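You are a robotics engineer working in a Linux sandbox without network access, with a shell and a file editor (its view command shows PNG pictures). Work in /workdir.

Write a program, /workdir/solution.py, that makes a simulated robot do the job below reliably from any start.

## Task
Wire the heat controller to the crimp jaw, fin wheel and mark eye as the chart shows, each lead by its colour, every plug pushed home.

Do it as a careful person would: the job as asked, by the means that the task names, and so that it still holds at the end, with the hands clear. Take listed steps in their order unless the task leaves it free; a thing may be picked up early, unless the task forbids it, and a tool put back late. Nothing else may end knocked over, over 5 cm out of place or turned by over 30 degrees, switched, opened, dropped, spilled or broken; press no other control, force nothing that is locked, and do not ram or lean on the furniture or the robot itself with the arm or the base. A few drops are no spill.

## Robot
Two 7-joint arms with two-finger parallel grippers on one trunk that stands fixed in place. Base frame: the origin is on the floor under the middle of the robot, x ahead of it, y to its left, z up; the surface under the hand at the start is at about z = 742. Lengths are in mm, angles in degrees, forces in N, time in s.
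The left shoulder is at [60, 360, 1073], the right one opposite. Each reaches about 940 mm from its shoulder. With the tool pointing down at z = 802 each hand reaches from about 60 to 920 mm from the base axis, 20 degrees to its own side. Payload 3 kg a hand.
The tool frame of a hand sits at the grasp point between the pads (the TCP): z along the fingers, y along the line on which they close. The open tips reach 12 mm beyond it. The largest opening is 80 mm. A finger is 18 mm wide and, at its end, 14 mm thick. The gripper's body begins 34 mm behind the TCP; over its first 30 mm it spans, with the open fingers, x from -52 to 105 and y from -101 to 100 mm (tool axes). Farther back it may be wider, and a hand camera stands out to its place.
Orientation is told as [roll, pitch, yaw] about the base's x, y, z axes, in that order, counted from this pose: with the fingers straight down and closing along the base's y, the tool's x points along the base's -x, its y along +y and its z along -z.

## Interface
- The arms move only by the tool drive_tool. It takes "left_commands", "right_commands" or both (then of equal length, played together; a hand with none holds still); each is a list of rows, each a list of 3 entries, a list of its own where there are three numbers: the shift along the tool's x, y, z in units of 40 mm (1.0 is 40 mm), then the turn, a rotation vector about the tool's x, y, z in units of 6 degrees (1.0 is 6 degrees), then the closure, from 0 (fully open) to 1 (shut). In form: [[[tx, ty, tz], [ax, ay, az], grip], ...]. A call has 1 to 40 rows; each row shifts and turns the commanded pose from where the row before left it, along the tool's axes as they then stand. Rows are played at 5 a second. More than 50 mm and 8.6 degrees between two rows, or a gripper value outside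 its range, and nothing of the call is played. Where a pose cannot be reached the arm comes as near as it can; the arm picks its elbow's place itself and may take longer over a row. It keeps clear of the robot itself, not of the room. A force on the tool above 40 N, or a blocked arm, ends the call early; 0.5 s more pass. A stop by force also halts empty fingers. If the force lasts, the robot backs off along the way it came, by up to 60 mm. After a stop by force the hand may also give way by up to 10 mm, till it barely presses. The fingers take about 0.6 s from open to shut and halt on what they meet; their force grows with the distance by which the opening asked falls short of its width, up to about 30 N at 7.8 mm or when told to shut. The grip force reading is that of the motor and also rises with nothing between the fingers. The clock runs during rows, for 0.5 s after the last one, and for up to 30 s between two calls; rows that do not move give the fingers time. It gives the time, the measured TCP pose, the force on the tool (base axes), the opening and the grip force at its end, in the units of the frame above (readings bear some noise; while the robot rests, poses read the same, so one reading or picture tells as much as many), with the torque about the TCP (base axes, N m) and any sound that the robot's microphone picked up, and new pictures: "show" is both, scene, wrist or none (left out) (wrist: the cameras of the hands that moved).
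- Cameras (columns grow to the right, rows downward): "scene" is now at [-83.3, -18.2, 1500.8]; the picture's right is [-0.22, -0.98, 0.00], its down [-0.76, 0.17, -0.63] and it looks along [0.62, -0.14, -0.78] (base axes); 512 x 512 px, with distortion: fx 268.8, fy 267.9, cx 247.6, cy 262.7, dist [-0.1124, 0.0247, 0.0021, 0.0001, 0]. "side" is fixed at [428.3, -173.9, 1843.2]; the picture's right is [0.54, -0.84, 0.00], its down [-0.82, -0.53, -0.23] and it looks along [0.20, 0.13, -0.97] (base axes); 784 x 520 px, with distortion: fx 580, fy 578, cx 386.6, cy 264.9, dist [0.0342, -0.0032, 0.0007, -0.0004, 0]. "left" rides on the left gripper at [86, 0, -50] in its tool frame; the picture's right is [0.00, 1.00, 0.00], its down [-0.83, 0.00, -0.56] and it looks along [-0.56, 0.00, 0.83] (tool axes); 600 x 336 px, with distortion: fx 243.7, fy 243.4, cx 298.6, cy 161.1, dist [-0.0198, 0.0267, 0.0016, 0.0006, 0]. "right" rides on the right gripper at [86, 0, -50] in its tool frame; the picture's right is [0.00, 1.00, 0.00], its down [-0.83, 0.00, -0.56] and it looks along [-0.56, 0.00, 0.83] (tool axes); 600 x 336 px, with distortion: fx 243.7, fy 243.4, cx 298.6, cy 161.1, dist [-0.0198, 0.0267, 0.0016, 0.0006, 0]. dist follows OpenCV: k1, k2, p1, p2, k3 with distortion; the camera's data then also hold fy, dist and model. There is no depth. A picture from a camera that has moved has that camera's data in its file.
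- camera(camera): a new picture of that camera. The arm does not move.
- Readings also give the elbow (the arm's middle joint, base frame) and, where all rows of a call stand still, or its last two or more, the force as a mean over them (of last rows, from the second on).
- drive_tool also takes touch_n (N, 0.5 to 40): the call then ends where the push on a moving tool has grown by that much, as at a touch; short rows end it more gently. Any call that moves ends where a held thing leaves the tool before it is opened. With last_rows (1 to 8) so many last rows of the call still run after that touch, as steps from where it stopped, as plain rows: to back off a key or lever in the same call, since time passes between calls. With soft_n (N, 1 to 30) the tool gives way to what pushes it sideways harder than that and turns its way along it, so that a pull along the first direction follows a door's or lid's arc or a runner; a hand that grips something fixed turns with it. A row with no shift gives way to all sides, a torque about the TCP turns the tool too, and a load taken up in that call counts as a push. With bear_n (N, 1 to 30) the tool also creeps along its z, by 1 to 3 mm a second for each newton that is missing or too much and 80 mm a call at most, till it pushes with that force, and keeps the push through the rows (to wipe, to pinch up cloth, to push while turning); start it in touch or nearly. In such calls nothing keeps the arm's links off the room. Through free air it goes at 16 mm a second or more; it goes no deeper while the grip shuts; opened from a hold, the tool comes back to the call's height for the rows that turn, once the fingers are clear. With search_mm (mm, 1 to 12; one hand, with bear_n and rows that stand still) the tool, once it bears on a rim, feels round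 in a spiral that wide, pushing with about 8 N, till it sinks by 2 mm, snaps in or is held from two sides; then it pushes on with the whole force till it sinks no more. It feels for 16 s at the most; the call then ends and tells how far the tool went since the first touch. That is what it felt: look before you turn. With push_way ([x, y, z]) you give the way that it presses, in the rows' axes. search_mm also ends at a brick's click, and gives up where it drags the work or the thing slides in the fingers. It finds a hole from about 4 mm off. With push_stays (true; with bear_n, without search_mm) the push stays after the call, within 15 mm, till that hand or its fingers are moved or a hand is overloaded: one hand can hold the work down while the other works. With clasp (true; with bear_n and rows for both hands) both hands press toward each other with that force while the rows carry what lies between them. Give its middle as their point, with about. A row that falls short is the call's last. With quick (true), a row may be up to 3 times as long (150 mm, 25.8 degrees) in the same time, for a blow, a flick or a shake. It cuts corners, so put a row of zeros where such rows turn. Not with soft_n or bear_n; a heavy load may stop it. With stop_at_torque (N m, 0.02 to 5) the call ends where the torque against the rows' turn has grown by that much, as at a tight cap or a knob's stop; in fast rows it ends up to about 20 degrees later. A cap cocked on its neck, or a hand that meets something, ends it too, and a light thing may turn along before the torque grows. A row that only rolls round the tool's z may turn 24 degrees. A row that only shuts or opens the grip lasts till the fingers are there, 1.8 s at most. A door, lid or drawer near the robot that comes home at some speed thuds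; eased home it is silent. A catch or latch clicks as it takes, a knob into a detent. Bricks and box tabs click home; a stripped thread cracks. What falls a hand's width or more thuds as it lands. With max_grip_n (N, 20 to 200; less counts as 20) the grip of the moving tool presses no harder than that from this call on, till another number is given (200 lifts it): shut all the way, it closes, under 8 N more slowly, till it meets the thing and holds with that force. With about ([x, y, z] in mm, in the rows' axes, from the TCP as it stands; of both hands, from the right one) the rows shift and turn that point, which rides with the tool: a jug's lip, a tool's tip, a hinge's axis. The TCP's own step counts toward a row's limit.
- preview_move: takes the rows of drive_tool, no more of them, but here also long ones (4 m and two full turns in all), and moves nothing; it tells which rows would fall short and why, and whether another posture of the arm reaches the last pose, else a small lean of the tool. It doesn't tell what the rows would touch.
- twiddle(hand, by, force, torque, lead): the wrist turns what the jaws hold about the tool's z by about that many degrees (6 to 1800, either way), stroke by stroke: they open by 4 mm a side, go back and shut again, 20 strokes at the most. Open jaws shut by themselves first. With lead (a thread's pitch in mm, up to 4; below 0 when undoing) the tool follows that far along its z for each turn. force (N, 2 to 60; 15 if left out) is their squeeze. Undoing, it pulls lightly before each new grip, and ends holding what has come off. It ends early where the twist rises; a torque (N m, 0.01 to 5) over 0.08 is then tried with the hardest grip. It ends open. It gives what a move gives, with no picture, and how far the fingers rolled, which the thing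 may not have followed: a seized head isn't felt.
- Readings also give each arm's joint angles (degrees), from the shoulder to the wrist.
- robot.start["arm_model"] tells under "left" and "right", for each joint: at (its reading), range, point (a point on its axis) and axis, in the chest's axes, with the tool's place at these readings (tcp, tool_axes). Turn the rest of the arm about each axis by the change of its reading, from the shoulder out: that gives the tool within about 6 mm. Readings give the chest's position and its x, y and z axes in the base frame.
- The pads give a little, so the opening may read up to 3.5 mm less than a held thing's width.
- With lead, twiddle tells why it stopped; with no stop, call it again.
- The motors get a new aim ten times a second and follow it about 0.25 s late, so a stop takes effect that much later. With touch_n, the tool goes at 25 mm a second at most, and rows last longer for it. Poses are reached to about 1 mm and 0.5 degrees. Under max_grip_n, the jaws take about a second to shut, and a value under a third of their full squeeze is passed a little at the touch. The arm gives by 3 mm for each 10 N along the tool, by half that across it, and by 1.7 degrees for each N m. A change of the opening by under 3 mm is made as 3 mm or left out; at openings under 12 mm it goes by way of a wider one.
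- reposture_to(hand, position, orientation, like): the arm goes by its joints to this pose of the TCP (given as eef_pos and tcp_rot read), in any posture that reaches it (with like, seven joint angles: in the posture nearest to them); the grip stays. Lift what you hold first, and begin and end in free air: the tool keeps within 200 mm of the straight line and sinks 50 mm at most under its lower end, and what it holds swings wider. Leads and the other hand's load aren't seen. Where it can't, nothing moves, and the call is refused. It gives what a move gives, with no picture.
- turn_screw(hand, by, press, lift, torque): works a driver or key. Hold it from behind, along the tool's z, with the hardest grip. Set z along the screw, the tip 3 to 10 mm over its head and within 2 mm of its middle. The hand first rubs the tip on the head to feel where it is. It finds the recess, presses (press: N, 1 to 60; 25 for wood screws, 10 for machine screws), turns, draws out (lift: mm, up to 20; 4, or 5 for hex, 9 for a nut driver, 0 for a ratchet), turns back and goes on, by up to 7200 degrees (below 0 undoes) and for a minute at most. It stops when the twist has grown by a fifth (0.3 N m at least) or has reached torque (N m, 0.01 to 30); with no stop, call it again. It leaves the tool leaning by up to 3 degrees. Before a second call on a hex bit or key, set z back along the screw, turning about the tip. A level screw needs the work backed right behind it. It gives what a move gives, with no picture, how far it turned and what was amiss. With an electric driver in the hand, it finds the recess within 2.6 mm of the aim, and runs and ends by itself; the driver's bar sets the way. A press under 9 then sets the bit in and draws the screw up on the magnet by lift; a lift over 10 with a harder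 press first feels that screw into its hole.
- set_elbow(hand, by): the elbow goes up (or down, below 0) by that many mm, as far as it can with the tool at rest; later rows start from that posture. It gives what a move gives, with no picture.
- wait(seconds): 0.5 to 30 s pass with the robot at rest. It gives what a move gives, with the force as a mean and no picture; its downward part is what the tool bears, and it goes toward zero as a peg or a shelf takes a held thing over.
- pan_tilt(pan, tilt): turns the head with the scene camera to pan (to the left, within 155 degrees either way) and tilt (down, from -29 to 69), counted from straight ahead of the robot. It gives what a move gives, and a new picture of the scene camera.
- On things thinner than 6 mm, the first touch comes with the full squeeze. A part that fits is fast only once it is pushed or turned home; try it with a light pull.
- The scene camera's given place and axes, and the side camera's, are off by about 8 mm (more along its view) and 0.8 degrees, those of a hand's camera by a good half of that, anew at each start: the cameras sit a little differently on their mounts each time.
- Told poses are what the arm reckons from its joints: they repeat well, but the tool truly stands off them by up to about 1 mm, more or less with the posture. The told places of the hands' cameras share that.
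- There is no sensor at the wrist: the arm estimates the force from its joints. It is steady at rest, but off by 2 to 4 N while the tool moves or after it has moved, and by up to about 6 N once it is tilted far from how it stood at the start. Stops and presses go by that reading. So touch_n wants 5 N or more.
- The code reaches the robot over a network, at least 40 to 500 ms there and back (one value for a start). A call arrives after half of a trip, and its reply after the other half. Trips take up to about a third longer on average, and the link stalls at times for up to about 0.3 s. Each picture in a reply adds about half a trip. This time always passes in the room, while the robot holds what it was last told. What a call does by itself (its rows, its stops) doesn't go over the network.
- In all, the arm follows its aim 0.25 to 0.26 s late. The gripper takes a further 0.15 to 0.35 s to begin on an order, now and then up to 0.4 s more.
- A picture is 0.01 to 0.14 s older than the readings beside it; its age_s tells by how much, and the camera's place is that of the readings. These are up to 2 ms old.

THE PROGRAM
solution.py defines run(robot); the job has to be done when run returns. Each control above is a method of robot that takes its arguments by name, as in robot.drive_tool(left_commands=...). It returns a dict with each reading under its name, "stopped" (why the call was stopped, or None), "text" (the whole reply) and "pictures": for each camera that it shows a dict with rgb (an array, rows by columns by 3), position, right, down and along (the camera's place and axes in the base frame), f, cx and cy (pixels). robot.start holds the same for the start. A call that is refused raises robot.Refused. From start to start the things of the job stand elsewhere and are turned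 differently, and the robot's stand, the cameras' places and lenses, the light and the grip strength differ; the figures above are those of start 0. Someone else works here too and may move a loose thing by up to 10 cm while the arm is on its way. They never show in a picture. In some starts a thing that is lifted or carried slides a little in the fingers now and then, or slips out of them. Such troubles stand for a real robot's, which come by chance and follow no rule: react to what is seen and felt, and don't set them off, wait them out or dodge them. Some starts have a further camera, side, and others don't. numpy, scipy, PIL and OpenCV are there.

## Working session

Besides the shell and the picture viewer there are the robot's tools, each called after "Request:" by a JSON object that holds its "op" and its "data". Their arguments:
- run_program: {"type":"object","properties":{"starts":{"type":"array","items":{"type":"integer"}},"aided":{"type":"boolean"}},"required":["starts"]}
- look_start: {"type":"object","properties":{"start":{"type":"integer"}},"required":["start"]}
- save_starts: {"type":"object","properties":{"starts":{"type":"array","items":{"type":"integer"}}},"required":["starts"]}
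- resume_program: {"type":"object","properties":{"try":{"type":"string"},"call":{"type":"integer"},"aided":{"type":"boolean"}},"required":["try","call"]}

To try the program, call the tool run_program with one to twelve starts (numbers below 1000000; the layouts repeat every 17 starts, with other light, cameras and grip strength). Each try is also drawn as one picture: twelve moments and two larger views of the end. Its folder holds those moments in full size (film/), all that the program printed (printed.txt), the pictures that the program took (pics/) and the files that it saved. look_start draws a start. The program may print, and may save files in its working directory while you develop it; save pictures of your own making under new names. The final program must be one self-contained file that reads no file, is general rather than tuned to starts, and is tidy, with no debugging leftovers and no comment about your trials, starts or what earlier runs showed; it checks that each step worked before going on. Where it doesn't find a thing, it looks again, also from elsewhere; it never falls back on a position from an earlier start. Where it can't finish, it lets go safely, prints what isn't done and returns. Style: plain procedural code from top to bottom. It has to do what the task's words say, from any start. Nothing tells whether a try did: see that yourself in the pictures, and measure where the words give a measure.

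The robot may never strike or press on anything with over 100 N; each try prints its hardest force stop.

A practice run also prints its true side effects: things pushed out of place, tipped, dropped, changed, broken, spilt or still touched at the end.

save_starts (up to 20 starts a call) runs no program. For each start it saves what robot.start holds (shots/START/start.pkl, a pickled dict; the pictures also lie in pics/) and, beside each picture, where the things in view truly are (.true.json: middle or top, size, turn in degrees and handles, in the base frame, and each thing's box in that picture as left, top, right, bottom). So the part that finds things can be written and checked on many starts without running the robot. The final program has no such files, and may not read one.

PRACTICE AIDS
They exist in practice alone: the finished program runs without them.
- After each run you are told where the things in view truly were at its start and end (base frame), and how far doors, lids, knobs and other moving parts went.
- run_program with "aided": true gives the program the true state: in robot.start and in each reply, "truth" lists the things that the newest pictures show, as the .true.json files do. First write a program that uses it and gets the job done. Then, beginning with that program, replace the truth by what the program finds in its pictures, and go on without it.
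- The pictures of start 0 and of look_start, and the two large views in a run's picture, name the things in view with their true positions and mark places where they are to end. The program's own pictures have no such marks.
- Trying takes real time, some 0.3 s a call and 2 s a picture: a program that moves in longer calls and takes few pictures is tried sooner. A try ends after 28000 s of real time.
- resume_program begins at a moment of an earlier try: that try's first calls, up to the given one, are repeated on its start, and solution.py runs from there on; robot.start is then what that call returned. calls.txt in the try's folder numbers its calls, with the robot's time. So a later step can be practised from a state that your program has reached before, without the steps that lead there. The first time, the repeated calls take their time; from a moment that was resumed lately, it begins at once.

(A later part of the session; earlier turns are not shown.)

```bash
cd /workdir/dev; cat src/35_leads.py src/38_move.py
```

```text
# ---------------------------------------------------------------- the leads in a picture

PLUG_RADIUS = 7.0
PLUG_TIP = 28.0
SEATED_DEPTH = 18.0
GRID_STEP = 1.5

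# The range of the warm hues, and the usual hues of red, orange and yellow within it.
WARM = (-28.0, 68.0)
WARM_HUES = np.array([0.5, 17.0, 43.0])

# Zones of a plug, along and across it from its middle: (rear, front, inner, outer, radius, weight).
# The lead's colour is expected where the weight is above 0, and not where it is below.
PLUG_ZONES = ((-15.0, 6.5, 0.0, 3.0, 7.0, 0.3), (-15.0, 6.5, 4.0, 6.5, 7.0, 0.7),
              (-27.0, -17.0, 0.0, 2.6, 3.5, 0.3), (-38.0, -28.0, 0.0, 1.5, 2.2, 0.15),
              (7.5, 19.0, 0.0, 3.0, 6.5, -0.6), (7.5, 19.0, 4.0, 6.0, 6.5, -0.3),
              (-15.0, 6.5, 7.5, 11.0, 0.0, -0.4), (-27.0, -17.5, 5.5, 9.0, 0.0, -0.3))
PLUG_SURE = 0.95
PLUG_POSSIBLE = 0.55


def colour_measures(view):
    """Each pixel's hue and chroma, and from 0 to 1 how surely it is coloured."""
    red, green, blue = np.moveaxis(blur(view["rgb"], 0.5) * (view["white"].mean() / view["white"]), -1, 0)
    a, b = red - (green + blue) / 2, (green - blue) * 0.866
    chroma = np.hypot(a, b)
    saturation = chroma / (np.maximum(np.maximum(red, green), blue) + 4.0)
    return np.degrees(np.arctan2(b, a)), chroma, ramp(saturation, 0.3, 0.5) * ramp(chroma, 6.0, 16.0)


def bench_grid(cell, nearest=-90.0, farthest=400.0):
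    """Points over the bench at the height of a lying plug's axis, so far out from the devices."""
    return plane_grid(row_place(cell, 0.0, 0.0, PLUG_RADIUS), rightward(cell["yaw"]), -ahead(cell["yaw"]),
                      np.arange(-680.0, 700.0, GRID_STEP), np.arange(nearest, farthest, GRID_STEP))


def bench_colour(cell, views):
    """The grey bench's colour as one camera shows it."""
    strips = [rectify(view, view["rgb"], bench_grid(cell, 15.0, 280.0)[:, 190:-150]) for view in views]
    return np.median(np.concatenate([strip[inside] for strip, inside in strips]), axis=0)


def hue_mask(measures, low, high):
    """The share of each pixel that something of a hue within these limits covers."""
    hue, chroma, coloured = measures
    own = (coloured * ramp(np.minimum(hue - low, high - hue), -2.0, 2.0)).astype(np.float32)
    return own * ramp(chroma / (cv2.dilate(chroma * own, np.ones((5, 5))) + 1.0), 0.25, 0.65)


def lead_masks(cell, view, slack=0.0):
    """For each colour, the share of each pixel that such a lead covers; what is thick is judged as a plug, the rest as cable."""
    measures = colour_measures(view)
    scale = view["focal"][0] / (view["place"][2] - cell["bench"])
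    thick = blur((blur(measures[2], 4.0 * scale) > 0.75).astype(np.float32), 4.0 * scale) > 0.05
    first, second = (np.where(thick, *limits) for limits in cell["hue limits"])
    limits = {"green": (95.0, 165.0), "blue": (-165.0, -100.0), "red": (WARM[0], first), "orange": (first, second),
              "yellow": (second, WARM[1])}
    return {colour: hue_mask(measures, low - slack, high + slack) for colour, (low, high) in limits.items()}


def plug_pattern(spacing):
    """Points of the plug's zones, as (along, across, toward the camera), with their weights."""
    points, weights = [], []
    for rear, front, inner, outer, radius, weight in PLUG_ZONES:
        across = np.linspace(inner, outer, int((outer - inner) / spacing) + 2)
        along, across = np.meshgrid(np.linspace(rear, front, int((front - rear) / spacing) + 2),
                                    np.union1d(across, -across))
        rise = np.sqrt(np.maximum(radius ** 2 - across ** 2, 0.0))
        points.append(np.stack([along, across, rise], axis=-1).reshape(-1, 3))
        weights.append(np.full(along.size, weight / along.size))
    return np.concatenate(points), np.concatenate(weights)


def plug_likeness(view, mask, places, yaws, pattern):
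    """How well a level plug at each of these places and yaws explains the mask; 1.45 at best."""
    axis = np.stack([np.cos(np.radians(yaws)), np.sin(np.radians(yaws)), np.zeros(len(yaws))], axis=1)
    side = np.cross(view["place"] - places, axis)
    side /= np.linalg.norm(side, axis=1, keepdims=True)
    frames = np.stack([axis, side, np.cross(axis, side)], axis=1)
    return sample(view, mask, places[:, None] + pattern[0] @ frames) @ pattern[1]


def fit_plug(view, mask, guess):
    """The plug that fits the mask best within some millimetres of a place."""
    span = np.arange(-6.0, 6.1, 2.0)
    x, y, yaws = (values.ravel() for values in np.meshgrid(span, span, np.arange(-180.0, 180.0, 15.0)))
    places = guess + np.stack([x, y, np.zeros(len(x))], axis=1)
    best = np.argmax(plug_likeness(view, mask, places, yaws, plug_pattern(4.0)))
    pattern, start = plug_pattern(1.5), np.append(places[best, :2], yaws[best])
    fit = minimize(lambda v: -plug_likeness(view, mask, np.array([[v[0], v[1], guess[2]]]), v[2:], pattern)[0], start,
                   method="Nelder-Mead", options={"initial_simplex": start + np.vstack([np.zeros(3), np.diag([1.5, 1.5, 7])]),
                                                  "xatol": 0.1, "fatol": 0.002})
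    return {"place": np.append(fit.x[:2], guess[2]), "yaw": wrap(fit.x[2]), "score": -fit.fun}


def find_plugs(view, mask, grid, most):
    """The plugs that a mask shows lying on the grid, doubtful ones too."""
    level, inside = rectify(view, mask, grid)
    thick, found = blur(level * inside, 4.0 / GRID_STEP), []
    for _ in range(most):
        row, column = np.unravel_index(np.argmax(thick), thick.shape)
        if thick[row, column] < 0.62:
            break
        cv2.circle(thick, (int(column), int(row)), int(17.0 / GRID_STEP), 0.0, -1)
        found.append(fit_plug(view, mask, grid[row, column]))
    plugs = []
    for plug in sorted(found, key=lambda plug: -plug["score"]):
        whole = project(view, plug["place"] + np.outer([-30.0, 20.0], ahead(plug["yaw"])))[2].all()
        if whole and plug["score"] > PLUG_POSSIBLE and not any(overlap(plug, other) for other in plugs):
            plugs.append(plug)
    return plugs


def overlap(plug, other, margin=0.0):
    along, across = along_and_across(plug["place"], other["place"], other["yaw"])
    return -34.0 - margin < along < 20.0 + margin and abs(across) < 9.0 + margin


def blot_box(cell, view, image, box):
    """Blacks out a box, given in row measures, in a picture."""
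    corners = np.array([row_place(cell, right, out, up) for right in np.linspace(*box[:, 0], 5)
                        for out in box[:, 1] for up in np.linspace(*box[:, 2], 5)])
    u, v, _ = project(view, corners[(corners - view["place"]) @ view["axes"][2] > 15.0])
    if len(u) > 2:
        cv2.fillConvexPoly(image, cv2.convexHull(np.stack([u, v], axis=1).round().astype(np.int32)), 0.0)


def seated_box(cell, socket):
    right, out, _ = row_measures(cell, socket_place(cell, socket))
    return np.array([[right - 9.0, out, SOCKET_HEIGHT - 8.0], [right + 9.0, out + 46.0, SOCKET_HEIGHT + 8.0]])


def number_pieces(covered, least):
    """A number for each connected piece of a map; 0 for the ground and for specks of fewer cells than least."""
    _, numbers, measures, _ = cv2.connectedComponentsWithStats(covered.astype(np.uint8))
    return numbers * (measures[:, cv2.CC_STAT_AREA] >= least)[numbers]


def bench_part(cell, view):
    """1 in the picture wherever no device shows."""
    part = np.ones_like(view["log"])
    for box in device_boxes(cell):
        blot_box(cell, view, part, box + [[-5.0], [5.0]])
    return part


def learn_hue_limits(cell, views):
    """The hues where red gives way to orange and orange to yellow, each for plugs and for cables, whose shade differs."""
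    samples = []
    for view in views:
        measures = colour_measures(view)
        mask = hue_mask(measures, *WARM) * bench_part(cell, view)
        for plug in find_plugs(view, mask, bench_grid(cell), 16):
            parts = [plane_grid(plug["place"], rightward(plug["yaw"]), ahead(plug["yaw"]), np.arange(-half, half + 0.1),
                                np.arange(rear, front)) for rear, front, half in ((-13.0, 5.0, 4.0), (-60.0, -35.0, 8.0))]
            hues = [sample(view, measures[0], part)[sample(view, mask, part) > 0.9] for part in parts]
            if plug["score"] > PLUG_SURE and min(map(len, hues)) > 10:
                samples.append([np.median(hue) for hue in hues])
    samples, shifts = np.reshape(samples, (-1, 2)), np.arange(-12.0, 12.1, 0.5)
    support = np.sqrt(np.exp(-((samples[:, 0, None, None] - WARM_HUES - shifts[:, None]) / 5.0) ** 2).sum(axis=0)).sum(axis=1)
    usual = WARM_HUES + shifts[np.argmax(support - 0.01 * np.abs(shifts))]
    groups = np.abs(samples[:, :1] - usual).argmin(axis=1)
    hues = np.array([np.median(samples[groups == group], axis=0) if group in groups else [hue, hue]
                     for group, hue in enumerate(usual)])
    return (hues[:-1] + hues[1:]) / 2


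def read_bench(cell, view):
    """What a view shows of the leads: their masks, the places they cover, and the loose plugs."""
    grid, part = bench_grid(cell), bench_part(cell, view)
    sight = {"view": view, "grid": grid, "masks": {}, "maps": {}, "covered": {}, "plugs": []}
    for colour, mask in lead_masks(cell, view).items():
        sight["masks"][colour], loose = mask * part, mask * part
        for socket in cell["seated"].keys() & set(CHART[colour]):
            blot_box(cell, view, loose, seated_box(cell, socket) + [[-4.0], [4.0]])
        level, sight["inside"] = rectify(view, loose, grid)
        sight["maps"][colour] = number_pieces((level > 0.5) & sight["inside"], 8) > 0
        sight["covered"][colour] = grid[sight["maps"][colour]]
        sight["plugs"] += [dict(plug, colour=colour, view=view) for plug in find_plugs(view, loose, grid, 8)]
    return sight


def merge_sights(sights):
    """Several sights as one: each place is taken from the steepest, each plug from the steepest that shows it well."""
    plugs = []
    for plug in sorted((plug for sight in sights for plug in sight["plugs"]),
                       key=lambda plug: np.linalg.norm(plug["place"] - plug["view"]["place"]) - 600.0 * plug["score"]):
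        if not any(other["colour"] == plug["colour"] and other["view"] is not plug["view"] and overlap(plug, other, 6.0)
                   for other in plugs):
            plugs.append(plug)
    grid = sights[0]["grid"]
    ranges = np.array([np.linalg.norm(grid - sight["view"]["place"], axis=2) + 1e4 * ~sight["inside"] for sight in sights])
    covered = {colour: grid[np.choose(ranges.argmin(axis=0), [sight["maps"][colour] for sight in sights])]
               for colour in COLOURS}
    crossings = [crossing for sight, near in zip(sights, ranges < ranges.min(axis=0) + 70.0)
                 for crossing in find_crossings(sight, near)]
    return {"plugs": plugs, "covered": covered, "crossings": crossings}


def find_crossings(sight, part):
    """The lower lead, the upper lead and the place of each crossing: the lower one has a gap, filled by the upper one."""
    numbers = {colour: number_pieces(sight["maps"][colour] & part, 30) for colour in COLOURS}
    for lower in COLOURS:
        pieces = [np.argwhere(numbers[lower] == number) for number in np.unique(numbers[lower])[1:]]
        for piece, other in combinations(pieces, 2):
            gaps, nearest = cKDTree(other).query(piece)
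            best = np.argmin(gaps)
            between = tuple(np.linspace(piece[best], other[nearest[best]], 20).round().astype(int).T)
            filled, upper = max((np.count_nonzero(numbers[upper][between]), upper) for upper in COLOURS if upper != lower)
            if gaps[best] * GRID_STEP < 45.0 and filled > 2:
                yield lower, upper, sight["grid"][between].mean(axis=0)


def trace_cable(sight, plug):
    """Places on the cable behind a plug: each with the yaw toward the plug and its distance along the lead."""
    covered = cKDTree(sight["covered"][plug["colour"]])
    place, yaw, lost, trace = plug["place"] - 26.0 * ahead(plug["yaw"]), plug["yaw"], 0, []
    bends = np.arange(-35.0, 36.0, 5.0)
    for distance in np.arange(34.0, 260.0, 8.0):
        ways = np.array([ahead(yaw + bend) for bend in bends])
        near, far = (covered.query_ball_point(place - reach * ways, 3.0, return_length=True) for reach in (8.0, 15.0))
        best = np.argmax(near + 0.5 * far - 0.03 * np.abs(bends))
        place, yaw = place - 8.0 * ways[best], yaw + bends[best]
        lost = 0 if near[best] >= 4 else lost + 1
        if lost > 4:
            break
        if not lost:
            trace.append({"place": place, "yaw": yaw, "distance": distance})
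    return trace


# ---------------------------------------------------------------- moving

FULL_OPENING = 80.0
WORK_TILT = 45.0
ELBOW_HEIGHT = 1160.0
WORK_POSTURES = ([-70.0, 35.0, 80.0, 130.0, -95.0, 35.0, -100.0], [-30.0, 25.0, 55.0, 125.0, -70.0, 45.0, -110.0])


def box_points(low, high):
    spans = [np.linspace(a, b, int((b - a) / 14.0) + 2) for a, b in zip(low, high)]
    points = np.stack(np.meshgrid(*spans), axis=-1).reshape(-1, 3)
    return points[((points == low) | (points == high)).any(axis=1)]


# The hand's outside in the tool's axes: fingers, body, the plug on its back, camera and wrist.
HAND_POINTS = np.concatenate([
    box_points((-9, -26, -6), (9, 26, 11.5)), box_points((-9, -40, -36), (9, 40, -20)),
    box_points((-20, -100, -115), (20, 100, -36)), box_points((-52, -15, -85), (-28, 15, -50)),
    [(x, y, z) for x, z in ((50, -75), (75.5, -66), (85, -59), (94.5, -52), (103.5, -62), (112.5, -73), (94.5, -88))
     for y in (-16, 0, 16)],
    box_points((-45, -45, -200), (45, 45, -115))])


def fingertip_drop(tilt):
    """How far the fingers' lowest edge lies under the TCP."""
    return 11.5 * np.cos(np.radians(tilt)) + 9.0 * abs(np.sin(np.radians(tilt)))


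def clearance(cell, poses):
    """The least room between the hand and the devices, the seated plugs or what stands behind them."""
    behind = np.array([[-900.0, -400.0, 0.0], [900.0, -100.0, 500.0]])
    boxes = np.array([*device_boxes(cell), behind, *(seated_box(cell, socket) for socket in cell["seated"])])
    least = np.inf
    for pose in [poses[0]] + poses_along(poses[0], poses[1:], 20.0, 10.0):
        place, axes = frame_of(pose)
        points = row_measures(cell, place + HAND_POINTS @ axes.T)[:, None]
        least = min(least, np.maximum(boxes[:, 0] - points, points - boxes[:, 1]).max(axis=2).min())
    return least


def note_reply(cell, reply):
    cell["reply"] = reply
    for hand in HANDS:
        cell["frame"][hand] = told_frame(reply, hand)


def height_of(cell, hand):
    return cell["frame"][hand][0][2] - cell["bench"]


def rows_through(cell, hand, goals, stride=35.0, swing=7.0):
    """The rows that take a hand from its commanded pose through the goals, and the pose after each."""
    place, axes = cell["aim"][hand]
    rows, after = [], []
    for pose in poses_along(cell["pose"][hand], goals, stride, swing):
        goal, goal_axes = frame_of(pose)
        twist = Rotation.from_matrix(axes.T @ goal_axes).as_rotvec(degrees=True)
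        count = int(np.linalg.norm(twist) / (swing + 1.5)) + 1
        for share in np.arange(count, 0, -1):
            shift = (goal - place) / share
            rows.append([(axes.T @ shift / 40.0).tolist(), (twist / count / 6.0).tolist(), cell["closure"][hand]])
            place, axes = place + shift, axes @ Rotation.from_rotvec(twist / count, degrees=True).as_matrix()
            after.append(pose)
    return rows, after


def drive(cell, ways, opening=None, stride=35.0, look=False, pressing=False, **options):
    """Leads each hand through its goals, feeling its way if it starts low. Tells whether they all got there."""
    plans = {}
    for hand, goals in ways.items():
        if height_of(cell, hand) < 100.0 and not pressing:
            options.setdefault("touch_n", 20.0)
        if opening is not None:
            cell["closure"][hand] = 1.0 - opening / FULL_OPENING
        plans[hand] = rows_through(cell, hand, goals, stride)
    count = max(len(rows) for rows, _ in plans.values()) + 2 * look
    for hand, (rows, after) in plans.items():
        after += [after[-1]] * (count - len(rows))
        rows += [[[0, 0, 0], [0, 0, 0], cell["closure"][hand]]] * (count - len(rows))
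    for first in range(0, count, 40):
        last = min(first + 40, count)
        if look and last == count:
            options["show"] = "wrist"
        reply = cell["robot"].drive_tool(**{hand + "_commands": rows[first:last] for hand, (rows, _) in plans.items()},
                                         **options)
        note_reply(cell, reply)
        arrived = not reply["stopped"]
        for hand, (_, after) in plans.items():
            place, axes = cell["frame"][hand]
            goal, goal_axes = frame_of(after[last - 1])
            miss = max(np.linalg.norm(goal - place), 1.3 * angle_between(goal_axes, axes))
            if reply["stopped"] or (miss > 1.6 and not pressing):
                nearest = min(after[first:last], key=lambda pose: np.linalg.norm(pose[:3] - place)
                              + angle_between(frame_of(pose)[1], axes))
                cell["aim"][hand], cell["pose"][hand] = (place, axes), pose_of((place, axes), nearest[3])
                arrived = arrived and miss < 4.0
            else:
                cell["aim"][hand], cell["pose"][hand] = (goal, goal_axes), after[last - 1]
        if not arrived:
            return False
    return True


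def set_opening(cell, hand, opening):
    """Works the fingers with the hand at rest, and gives the opening that they came to."""
    cell["closure"][hand] = 1.0 - opening / FULL_OPENING
    reached = np.inf
    for _ in range(3):
        note_reply(cell, cell["robot"].drive_tool(**{hand + "_commands": [[[0, 0, 0], [0, 0, 0], cell["closure"][hand]]]}))
        before, reached = reached, cell["reply"][hand + "_opening"]
        if abs(reached - opening) < 2.0 or abs(reached - before) < 0.3:
            break
    return reached


def in_reach(cell, hand, goals):
    rows, _ = rows_through(cell, hand, goals, stride=150.0, swing=25.0)
    try:
        return "every row is in reach" in cell["robot"].preview_move(**{hand + "_commands": rows[:40]})["text"]
    except cell["robot"].Refused:
        return False


def take_posture(cell, hand, pose):
    """Brings an arm by its joints into the posture with the elbow out, in which it can work low and leaning."""
    if height_of(cell, hand) < 170.0:
        return False
    place, axes = frame_of(pose)
    angles = Rotation.from_matrix(axes @ TOOL_DOWN).as_euler("xyz", degrees=True)
    for joints in WORK_POSTURES:
        try:
            note_reply(cell, cell["robot"].reposture_to(hand=hand, position=place.tolist(), orientation=angles.tolist(),
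                                                        like=joints))
        except cell["robot"].Refused:
            continue
        cell["aim"][hand] = cell["frame"][hand]
        cell["pose"][hand] = pose_of(cell["frame"][hand], pose[3])
        return np.linalg.norm(cell["frame"][hand][0] - place) < 5.0
    return False


def lower_elbow(cell, hand):
    """Brings an elbow that has crept up back down, the tool at rest. Tells whether it stands outward, as it should."""
    shoulder, elbow = SHOULDERS[HANDS.index(hand)], np.array(cell["reply"][hand + "_elbow"])
    outward = -SIDE[hand] * (elbow - shoulder) @ rightward(bearing(cell["frame"][hand][0] - shoulder))
    if outward > 40.0 and elbow[2] > ELBOW_HEIGHT + 35.0:
        try:
            note_reply(cell, cell["robot"].set_elbow(hand=hand, by=float(ELBOW_HEIGHT - elbow[2])))
        except cell["robot"].Refused:
            return False
    return outward > 40.0


def view_of(cell, hand):
    """The picture that came with the last reply, or else a new one."""
    picture = (cell["reply"].get("pictures") or {}).get(hand) or cell["robot"].camera(camera=hand)["pictures"][hand]
    return dict(make_view(picture, cell["mount"][hand]), white=cell["white"][hand])
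```

```bash
cd /workdir/dev; cat src/40_grip.py src/55_look.py
```

```text
# ---------------------------------------------------------------- choosing a grip

GRIP_BACK = 6.5
GRIP_RISE = 9.0
PLUG_OPENING = 21.0
CABLE_OPENING = 15.0
CARRY_RISE = 85.0
LOOK_GAP = 40.0
LEAD_SPAN = 450.0


def note_failure(cell, colour, place, kind, weight=1.0):
    cell["failures"].append({"colour": colour, "place": place, "kind": kind, "weight": weight})


def failures_at(cell, colour, place, kind):
    return sum(failure["weight"] for failure in cell["failures"]
               if (failure["colour"], failure["kind"]) == (colour, kind) and np.linalg.norm(failure["place"][:2] - place[:2]) < 14.0)


def things_in_the_way(sight, plug):
    """The places around a plug that cables cover, which of them are of its own lead, and those that other plugs cover."""
    cables = np.concatenate(list(sight["covered"].values()))
    own = np.concatenate([np.full(len(places), colour == plug["colour"]) for colour, places in sight["covered"].items()])
    along, across = along_and_across(cables, plug["place"], plug["yaw"])
    around = (along < -30.0) | (along > 12.0) | (np.abs(across) > 10.5)
    along, across = (values.reshape(-1, 1) for values in np.meshgrid(np.arange(-22.0, 27.0, GRID_STEP),
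                                                                     np.arange(-6.0, 6.1, GRID_STEP)))
    plugs = [other["place"] + along * ahead(other["yaw"]) + across * rightward(other["yaw"])
             for other in sight["plugs"] if other is not plug and other["score"] > PLUG_SURE]
    return {"cables": cables[around], "own": own[around], "plugs": np.concatenate(plugs + [np.zeros((0, 3))])}


def crowding(things, pose, opening):
    """The area of cables and plugs that the hand would come down on, or catch besides what it is to grip."""
    lean = abs(pose[4]) / WORK_TILT
    along, across = along_and_across(things["cables"], pose[:3], pose[3])
    under = (np.abs(along - 2.0 * lean) < 11.0 - 4.5 * lean) & (np.abs(across) < opening / 2 + 14.5)
    under &= ~things["own"] | (np.abs(across) >= 4.5)
    along, across = along_and_across(things["plugs"], pose[:3], pose[3])
    beside = (np.abs(along - 2.0 * lean) < 11.0 + 2.0 * lean) & (np.abs(across) < opening / 2 + 14.5)
    behind = (lean > 0.9) & (np.abs(along + 72.0) < 6.0) & (np.abs(across) < 15.0)
    return (under.sum() + 2 * beside.sum() + behind.sum()) * GRID_STEP ** 2


def grip_pose(cell, plug):
    place = plug["place"] - GRIP_BACK * ahead(plug["yaw"]) + GRIP_RISE * UP
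    return pose_at(place, cell["yaw"] + wrap(plug["yaw"] - cell["yaw"]), WORK_TILT)


def socket_pose(cell, socket, gap):
    """The hand's pose with the held plug's tip this far before the socket."""
    place = socket_place(cell, socket) - (gap + PLUG_TIP + GRIP_BACK) * ahead(cell["yaw"])
    return pose_at((*place[:2], cell["bench"] + SOCKET_HEIGHT + GRIP_RISE), cell["yaw"], WORK_TILT)


def carry_way(cell, grip, socket):
    """The poses from a grip to the place before the socket, or None if the hand has no room for them."""
    goal = socket_pose(cell, socket, LOOK_GAP)
    for back in (0.0, 35.0, 70.0):
        lifted = shifted(grip, CARRY_RISE * UP)
        way = [lifted, shifted(lifted, -back * ahead(cell["yaw"])), shifted(goal, (lifted[2] - goal[2]) * UP), goal]
        if clearance(cell, [grip] + way) > 4.0:
            return way
    return None


def ready_to_plug(cell, sight, plug, socket):
    """Whether a plug can be taken as it lies and brought straight to its socket; less room will do once shifts were tried."""
    grip, leeway = grip_pose(cell, plug), 14.0 + 20.0 * len(cell["shifts"][plug["colour"]])
    return (plug["score"] > PLUG_SURE and failures_at(cell, plug["colour"], plug["place"], "plug") < 1.0
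            and abs(grip[3] - cell["yaw"]) < 85.0 and crowding(things_in_the_way(sight, plug), grip, PLUG_OPENING) < leeway
            and carry_way(cell, grip, socket) is not None)


def holding_cost(cell, things, plug, hold):
    """What speaks against a hold: its distance from the plug, earlier tries, and another cable that runs in under it."""
    along, across = along_and_across(things["cables"][~things["own"]], hold["place"], hold["yaw"])
    shared = ramp(np.abs(along), 40.0, 15.0) @ ramp(np.abs(across), 9.0, 5.0) * GRID_STEP ** 2
    return (np.interp(abs(hold["distance"] - 5.0), (0.0, 100.0, 260.0), (0.0, 100.0, 150.0))
            + 120.0 * failures_at(cell, plug["colour"], hold["place"], "hold") + 3.0 * shared * (hold["distance"] > 30.0))


def laying_cost(cell, plug, hold, laid):
    """What speaks against bringing a hold to this pose: the bench's edge, a seated other end, or a cable left slack."""
    anchors = [socket_place(cell, socket) for socket in CHART[plug["colour"]] if socket in cell["seated"]]
    taut = any(np.linalg.norm(laid[:3] - anchor) > LEAD_SPAN - hold["distance"] for anchor in anchors)
    drawn = np.linalg.norm(laid[:3] - plug["place"]) - hold["distance"]
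    return (200.0 * taut + 200.0 * ramp(row_measures(cell, laid[:3])[1], 280.0, 360.0)
            + 80.0 * ramp(hold["distance"], 70.0, 130.0) * ramp(drawn, 100.0, 0.0))


def shifting_carry(cell, plug, way, crossed):
    """The poses from a grip to where the plug is laid; it is first drawn back from under cables and from the devices."""
    grip, laid, hold = way["grip"], way["laid"], way["hold"]
    lift = (55.0 + 0.4 * np.clip(hold["distance"], 0.0, 80.0)) * UP
    draw = 45.0 * (crossed or hold["distance"] > 100.0)
    back = max(75.0 - row_measures(cell, plug["place"])[1] - draw, 0.0)
    drawn = shifted(grip, 10.0 * UP - draw * ahead(hold["yaw"]) - back * ahead(cell["yaw"]))
    return [shifted(grip, 8.0 * UP), drawn, shifted(drawn, lift), shifted(laid, lift), shifted(laid, 14.0 * UP)]


def shifting_ways(cell, sight, plug, spot):
    """Ways to take a plug by its body or its cable from above and lay it at the spot, the best first."""
    things, ways = things_in_the_way(sight, plug), []
    holds = [{"place": plug["place"] - distance * ahead(plug["yaw"]), "yaw": plug["yaw"], "distance": distance}
             for distance in (5.0, 10.0, 0.0, -11.0) if plug["score"] > PLUG_SURE]
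    for hold in holds + [hold for hold in trace_cable(sight, plug) if hold["distance"] > 36.0]:
        opening, gap, weight = (CABLE_OPENING, 0.6, 4.0) if hold["distance"] > 30.0 else (PLUG_OPENING, 1.6, 1.5)
        detours = (0.0, 35.0, -35.0, 70.0, -70.0) if hold["distance"] > 100.0 else (0.0,)
        for flip, tilt in product((0.0, 180.0, -180.0), (20.0, 0.0, 35.0, -20.0)):
            turned = wrap(hold["yaw"] - cell["yaw"]) + flip
            grip = pose_at((*hold["place"][:2], cell["bench"] + fingertip_drop(tilt) + gap), cell["yaw"] + turned, tilt)
            cost = holding_cost(cell, things, plug, hold) + weight * crowding(things, grip, opening) + 0.5 * abs(tilt - 15.0)
            for detour in detours if abs(turned) < 230.0 else ():
                swing = wrap(spot["yaw"] - plug["yaw"]) + detour
                laid = pose_at(spot["place"] + turn("z", swing) @ (grip[:3] - plug["place"]), grip[3] + swing, tilt)
                ways.append({"cost": cost + 0.2 * np.abs([turned, flip, detour]).sum() + laying_cost(cell, plug, hold, laid),
                             "grip": grip, "laid": laid, "opening": opening, "hold": hold})
    along, across = along_and_across(things["cables"], plug["place"], plug["yaw"])
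    crossed = np.sum((along > -25.0) & (along < 30.0) & (np.abs(across) < 15.0)) > 8
    for way in sorted(ways, key=lambda way: way["cost"]):
        if clearance(cell, [way["grip"], shifted(way["grip"], 150.0 * UP)]) > 5.0:
            way["carry"] = shifting_carry(cell, plug, way, crossed)
            if clearance(cell, way["carry"] + [way["laid"]]) > 4.0:
                yield way


# ---------------------------------------------------------------- looking round

def find_devices(cell):
    """Sets up the cameras and finds the four devices. Tells whether it did."""
    pictures, errors = [], {hand: [] for hand in HANDS}

    def look_from(poses):
        drive(cell, {hand: [pose] for hand, pose in zip(HANDS, poses)}, opening=FULL_OPENING, look=True)
        for hand in cell["reply"].get("pictures") or {}:
            pictures.append((hand, cell["reply"]["pictures"][hand]))
            errors[hand].append(find_mount_error(cell["reply"], hand))
            best = sorted(errors[hand], key=lambda fit: -fit[1])[:3]
            cell["mount"][hand] = np.median([error for error, _ in best], axis=0)
        return [make_view(picture, cell["mount"][hand]) for hand, picture in pictures]

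    controller = None
    for x, z, pairs in ((480.0, 1000.0, ((40.0, -400.0), (300.0, -130.0))), (430.0, 960.0, ((170.0, -260.0), (420.0, 0.0)))):
        for pair in pairs:
            views = look_from([pose_at((x, y, z), 180.0, -20.0) for y in pair])
        controller = fit_device("controller", search_controller(views), views)
        if controller and controller["score"] > 0.8:
            break
    else:
        return False
    cell.update(devices={"controller": controller["place"]}, yaw=controller["yaw"],
                bench=controller["place"][2] - SOCKET_HEIGHT)

    for out, up, pairs in ((140.0, 195.0, ((-130.0, 330.0), (-300.0, 130.0))), (190.0, 165.0, ((-380.0, 420.0), (-200.0, 230.0)))):
        first = len(pictures)
        for pair in pairs:
            views = look_from([pose_at(row_place(cell, right, out, up), cell["yaw"] + 180.0, -22.0) for right in pair])
        fits = {name: fit_device(name, controller if name == "controller" else search_beside(name, controller, views[first:]),
                                 views) for name in DEVICES}
        if all(fit and fit["score"] > 0.72 for fit in fits.values()):
            cell.update(devices={name: fit["place"] for name, fit in fits.items()},
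                        yaw=float(np.median([fit["yaw"] for fit in fits.values()])),
                        bench=float(np.median([fit["place"][2] for fit in fits.values()])) - SOCKET_HEIGHT)
            cell["white"] = {hand: bench_colour(cell, [view for view, (owner, _) in zip(views, pictures) if owner == hand])
                             for hand in HANDS}
            return True
    return False


def rest_pose(cell, hand):
    """Where a hand waits, clear of the work and of the other hand."""
    return pose_at((560.0, 520.0 * SIDE[hand], cell["bench"] + 250.0), 35.0 * SIDE[hand], 20.0)


def survey_pose(cell, hand, number):
    """One of the two poses from which a hand looks down on its half of the bench; they vary from round to round."""
    right = {"left": (-290.0, -100.0), "right": (100.0, 300.0)}[hand][number]
    return pose_at(row_place(cell, right + cell["sway"], 115.0 + 30.0 * number, 215.0), cell["yaw"], 22.0)


def rise(cell, hand):
    """Takes a hand gently from where it worked to free air above the devices; where it is held, it first gives way."""
    give = np.zeros(3)
    for push in (12.0, 16.0, 22.0):
        if height_of(cell, hand) > 190.0:
            return
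        here, idle = shifted(cell["pose"][hand], give), np.array(cell["reply"][hand + "_contact_force"])
        _, out, up = row_measures(cell, here[:3])
        high = shifted(here, (215.0 - up) * UP - max(110.0 - out, 0.0) * ahead(cell["yaw"]))
        drive(cell, {hand: [here, shifted(here, max(95.0 - up, 0.0) * UP), high]}, stride=10.0, touch_n=push)
        pull = cell["reply"][hand + "_contact_force"] - idle
        give = 15.0 * pull / (np.linalg.norm(pull) + 3.0)


def travel(cell, hand, goal):
    """Takes an empty hand through free air to a pose, by a change of posture where it can't get there otherwise."""
    rise(cell, hand)
    if not drive(cell, {hand: [goal]}) or not lower_elbow(cell, hand):
        take_posture(cell, hand, goal)


def survey_bench(cell):
    """Looks down on the whole bench from two places with each hand, and gives the sights."""
    views = []
    for number in (0, 1):
        poses = {hand: [survey_pose(cell, hand, number)] for hand in HANDS}
        if not drive(cell, poses, opening=FULL_OPENING, look=True):
            for hand in HANDS:
                travel(cell, hand, poses[hand][0])
        views += [view_of(cell, hand) for hand in HANDS]
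    if not cell["seated"]:
        cell["hue limits"] = learn_hue_limits(cell, views)
    return [read_bench(cell, view) for view in views]


def colour_by_fingers(cell, hand):
    """How much colour shows about each finger's pad that is too thick for a cable on the bench."""
    view, (place, axes) = view_of(cell, hand), cell["frame"][hand]
    coloured = (colour_measures(view)[2] > 0.8).astype(np.uint8)
    thick = (cv2.distanceTransform(coloured, cv2.DIST_L2, 5) > 4.9).astype(np.float32)
    across = cell["reply"][hand + "_opening"] / 2 + np.arange(-5.0, 9.0, 0.5)
    ledges = [plane_grid(place - 6.0 * axes[:, 2], side * axes[:, 1], axes[:, 0], across, np.arange(-15.0, 10.0))
              for side in (1.0, -1.0)]
    return sample(view, thick, np.array(ledges)).mean(axis=(1, 2))


def laden_side(cell, hand):
    """The way toward the finger on which a cable hangs, or None. Such a cable goes along when the hand moves."""
    shares = colour_by_fingers(cell, hand)
    if shares.max() > 0.008 and not cell["reply"]["stopped"]:
        aside = shifted(cell["pose"][hand], 25.0 * UP - 30.0 * ahead(cell["yaw"] + 40.0))
        drive(cell, {hand: [aside]}, stride=5.0, look=True, touch_n=9.0)
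        shares = np.minimum(shares, colour_by_fingers(cell, hand))
    return cell["frame"][hand][1][:, 1] * np.sign(shares[0] - shares[1]) if shares.max() > 0.008 else None


def still_seated(cell, sights, colour, socket):
    """Whether some sight shows a plug of that colour at its place in the socket."""
    home = cell["seated"][socket]["grip"][:3] + GRIP_BACK * ahead(cell["yaw"]) - GRIP_RISE * UP
    for sight in sights:
        if project(sight["view"], home)[2]:
            plug = fit_plug(sight["view"], sight["masks"][colour], home)
            if plug["score"] > 0.8 and abs(wrap(plug["yaw"] - cell["yaw"])) < 20.0:
                return True
    return False
```

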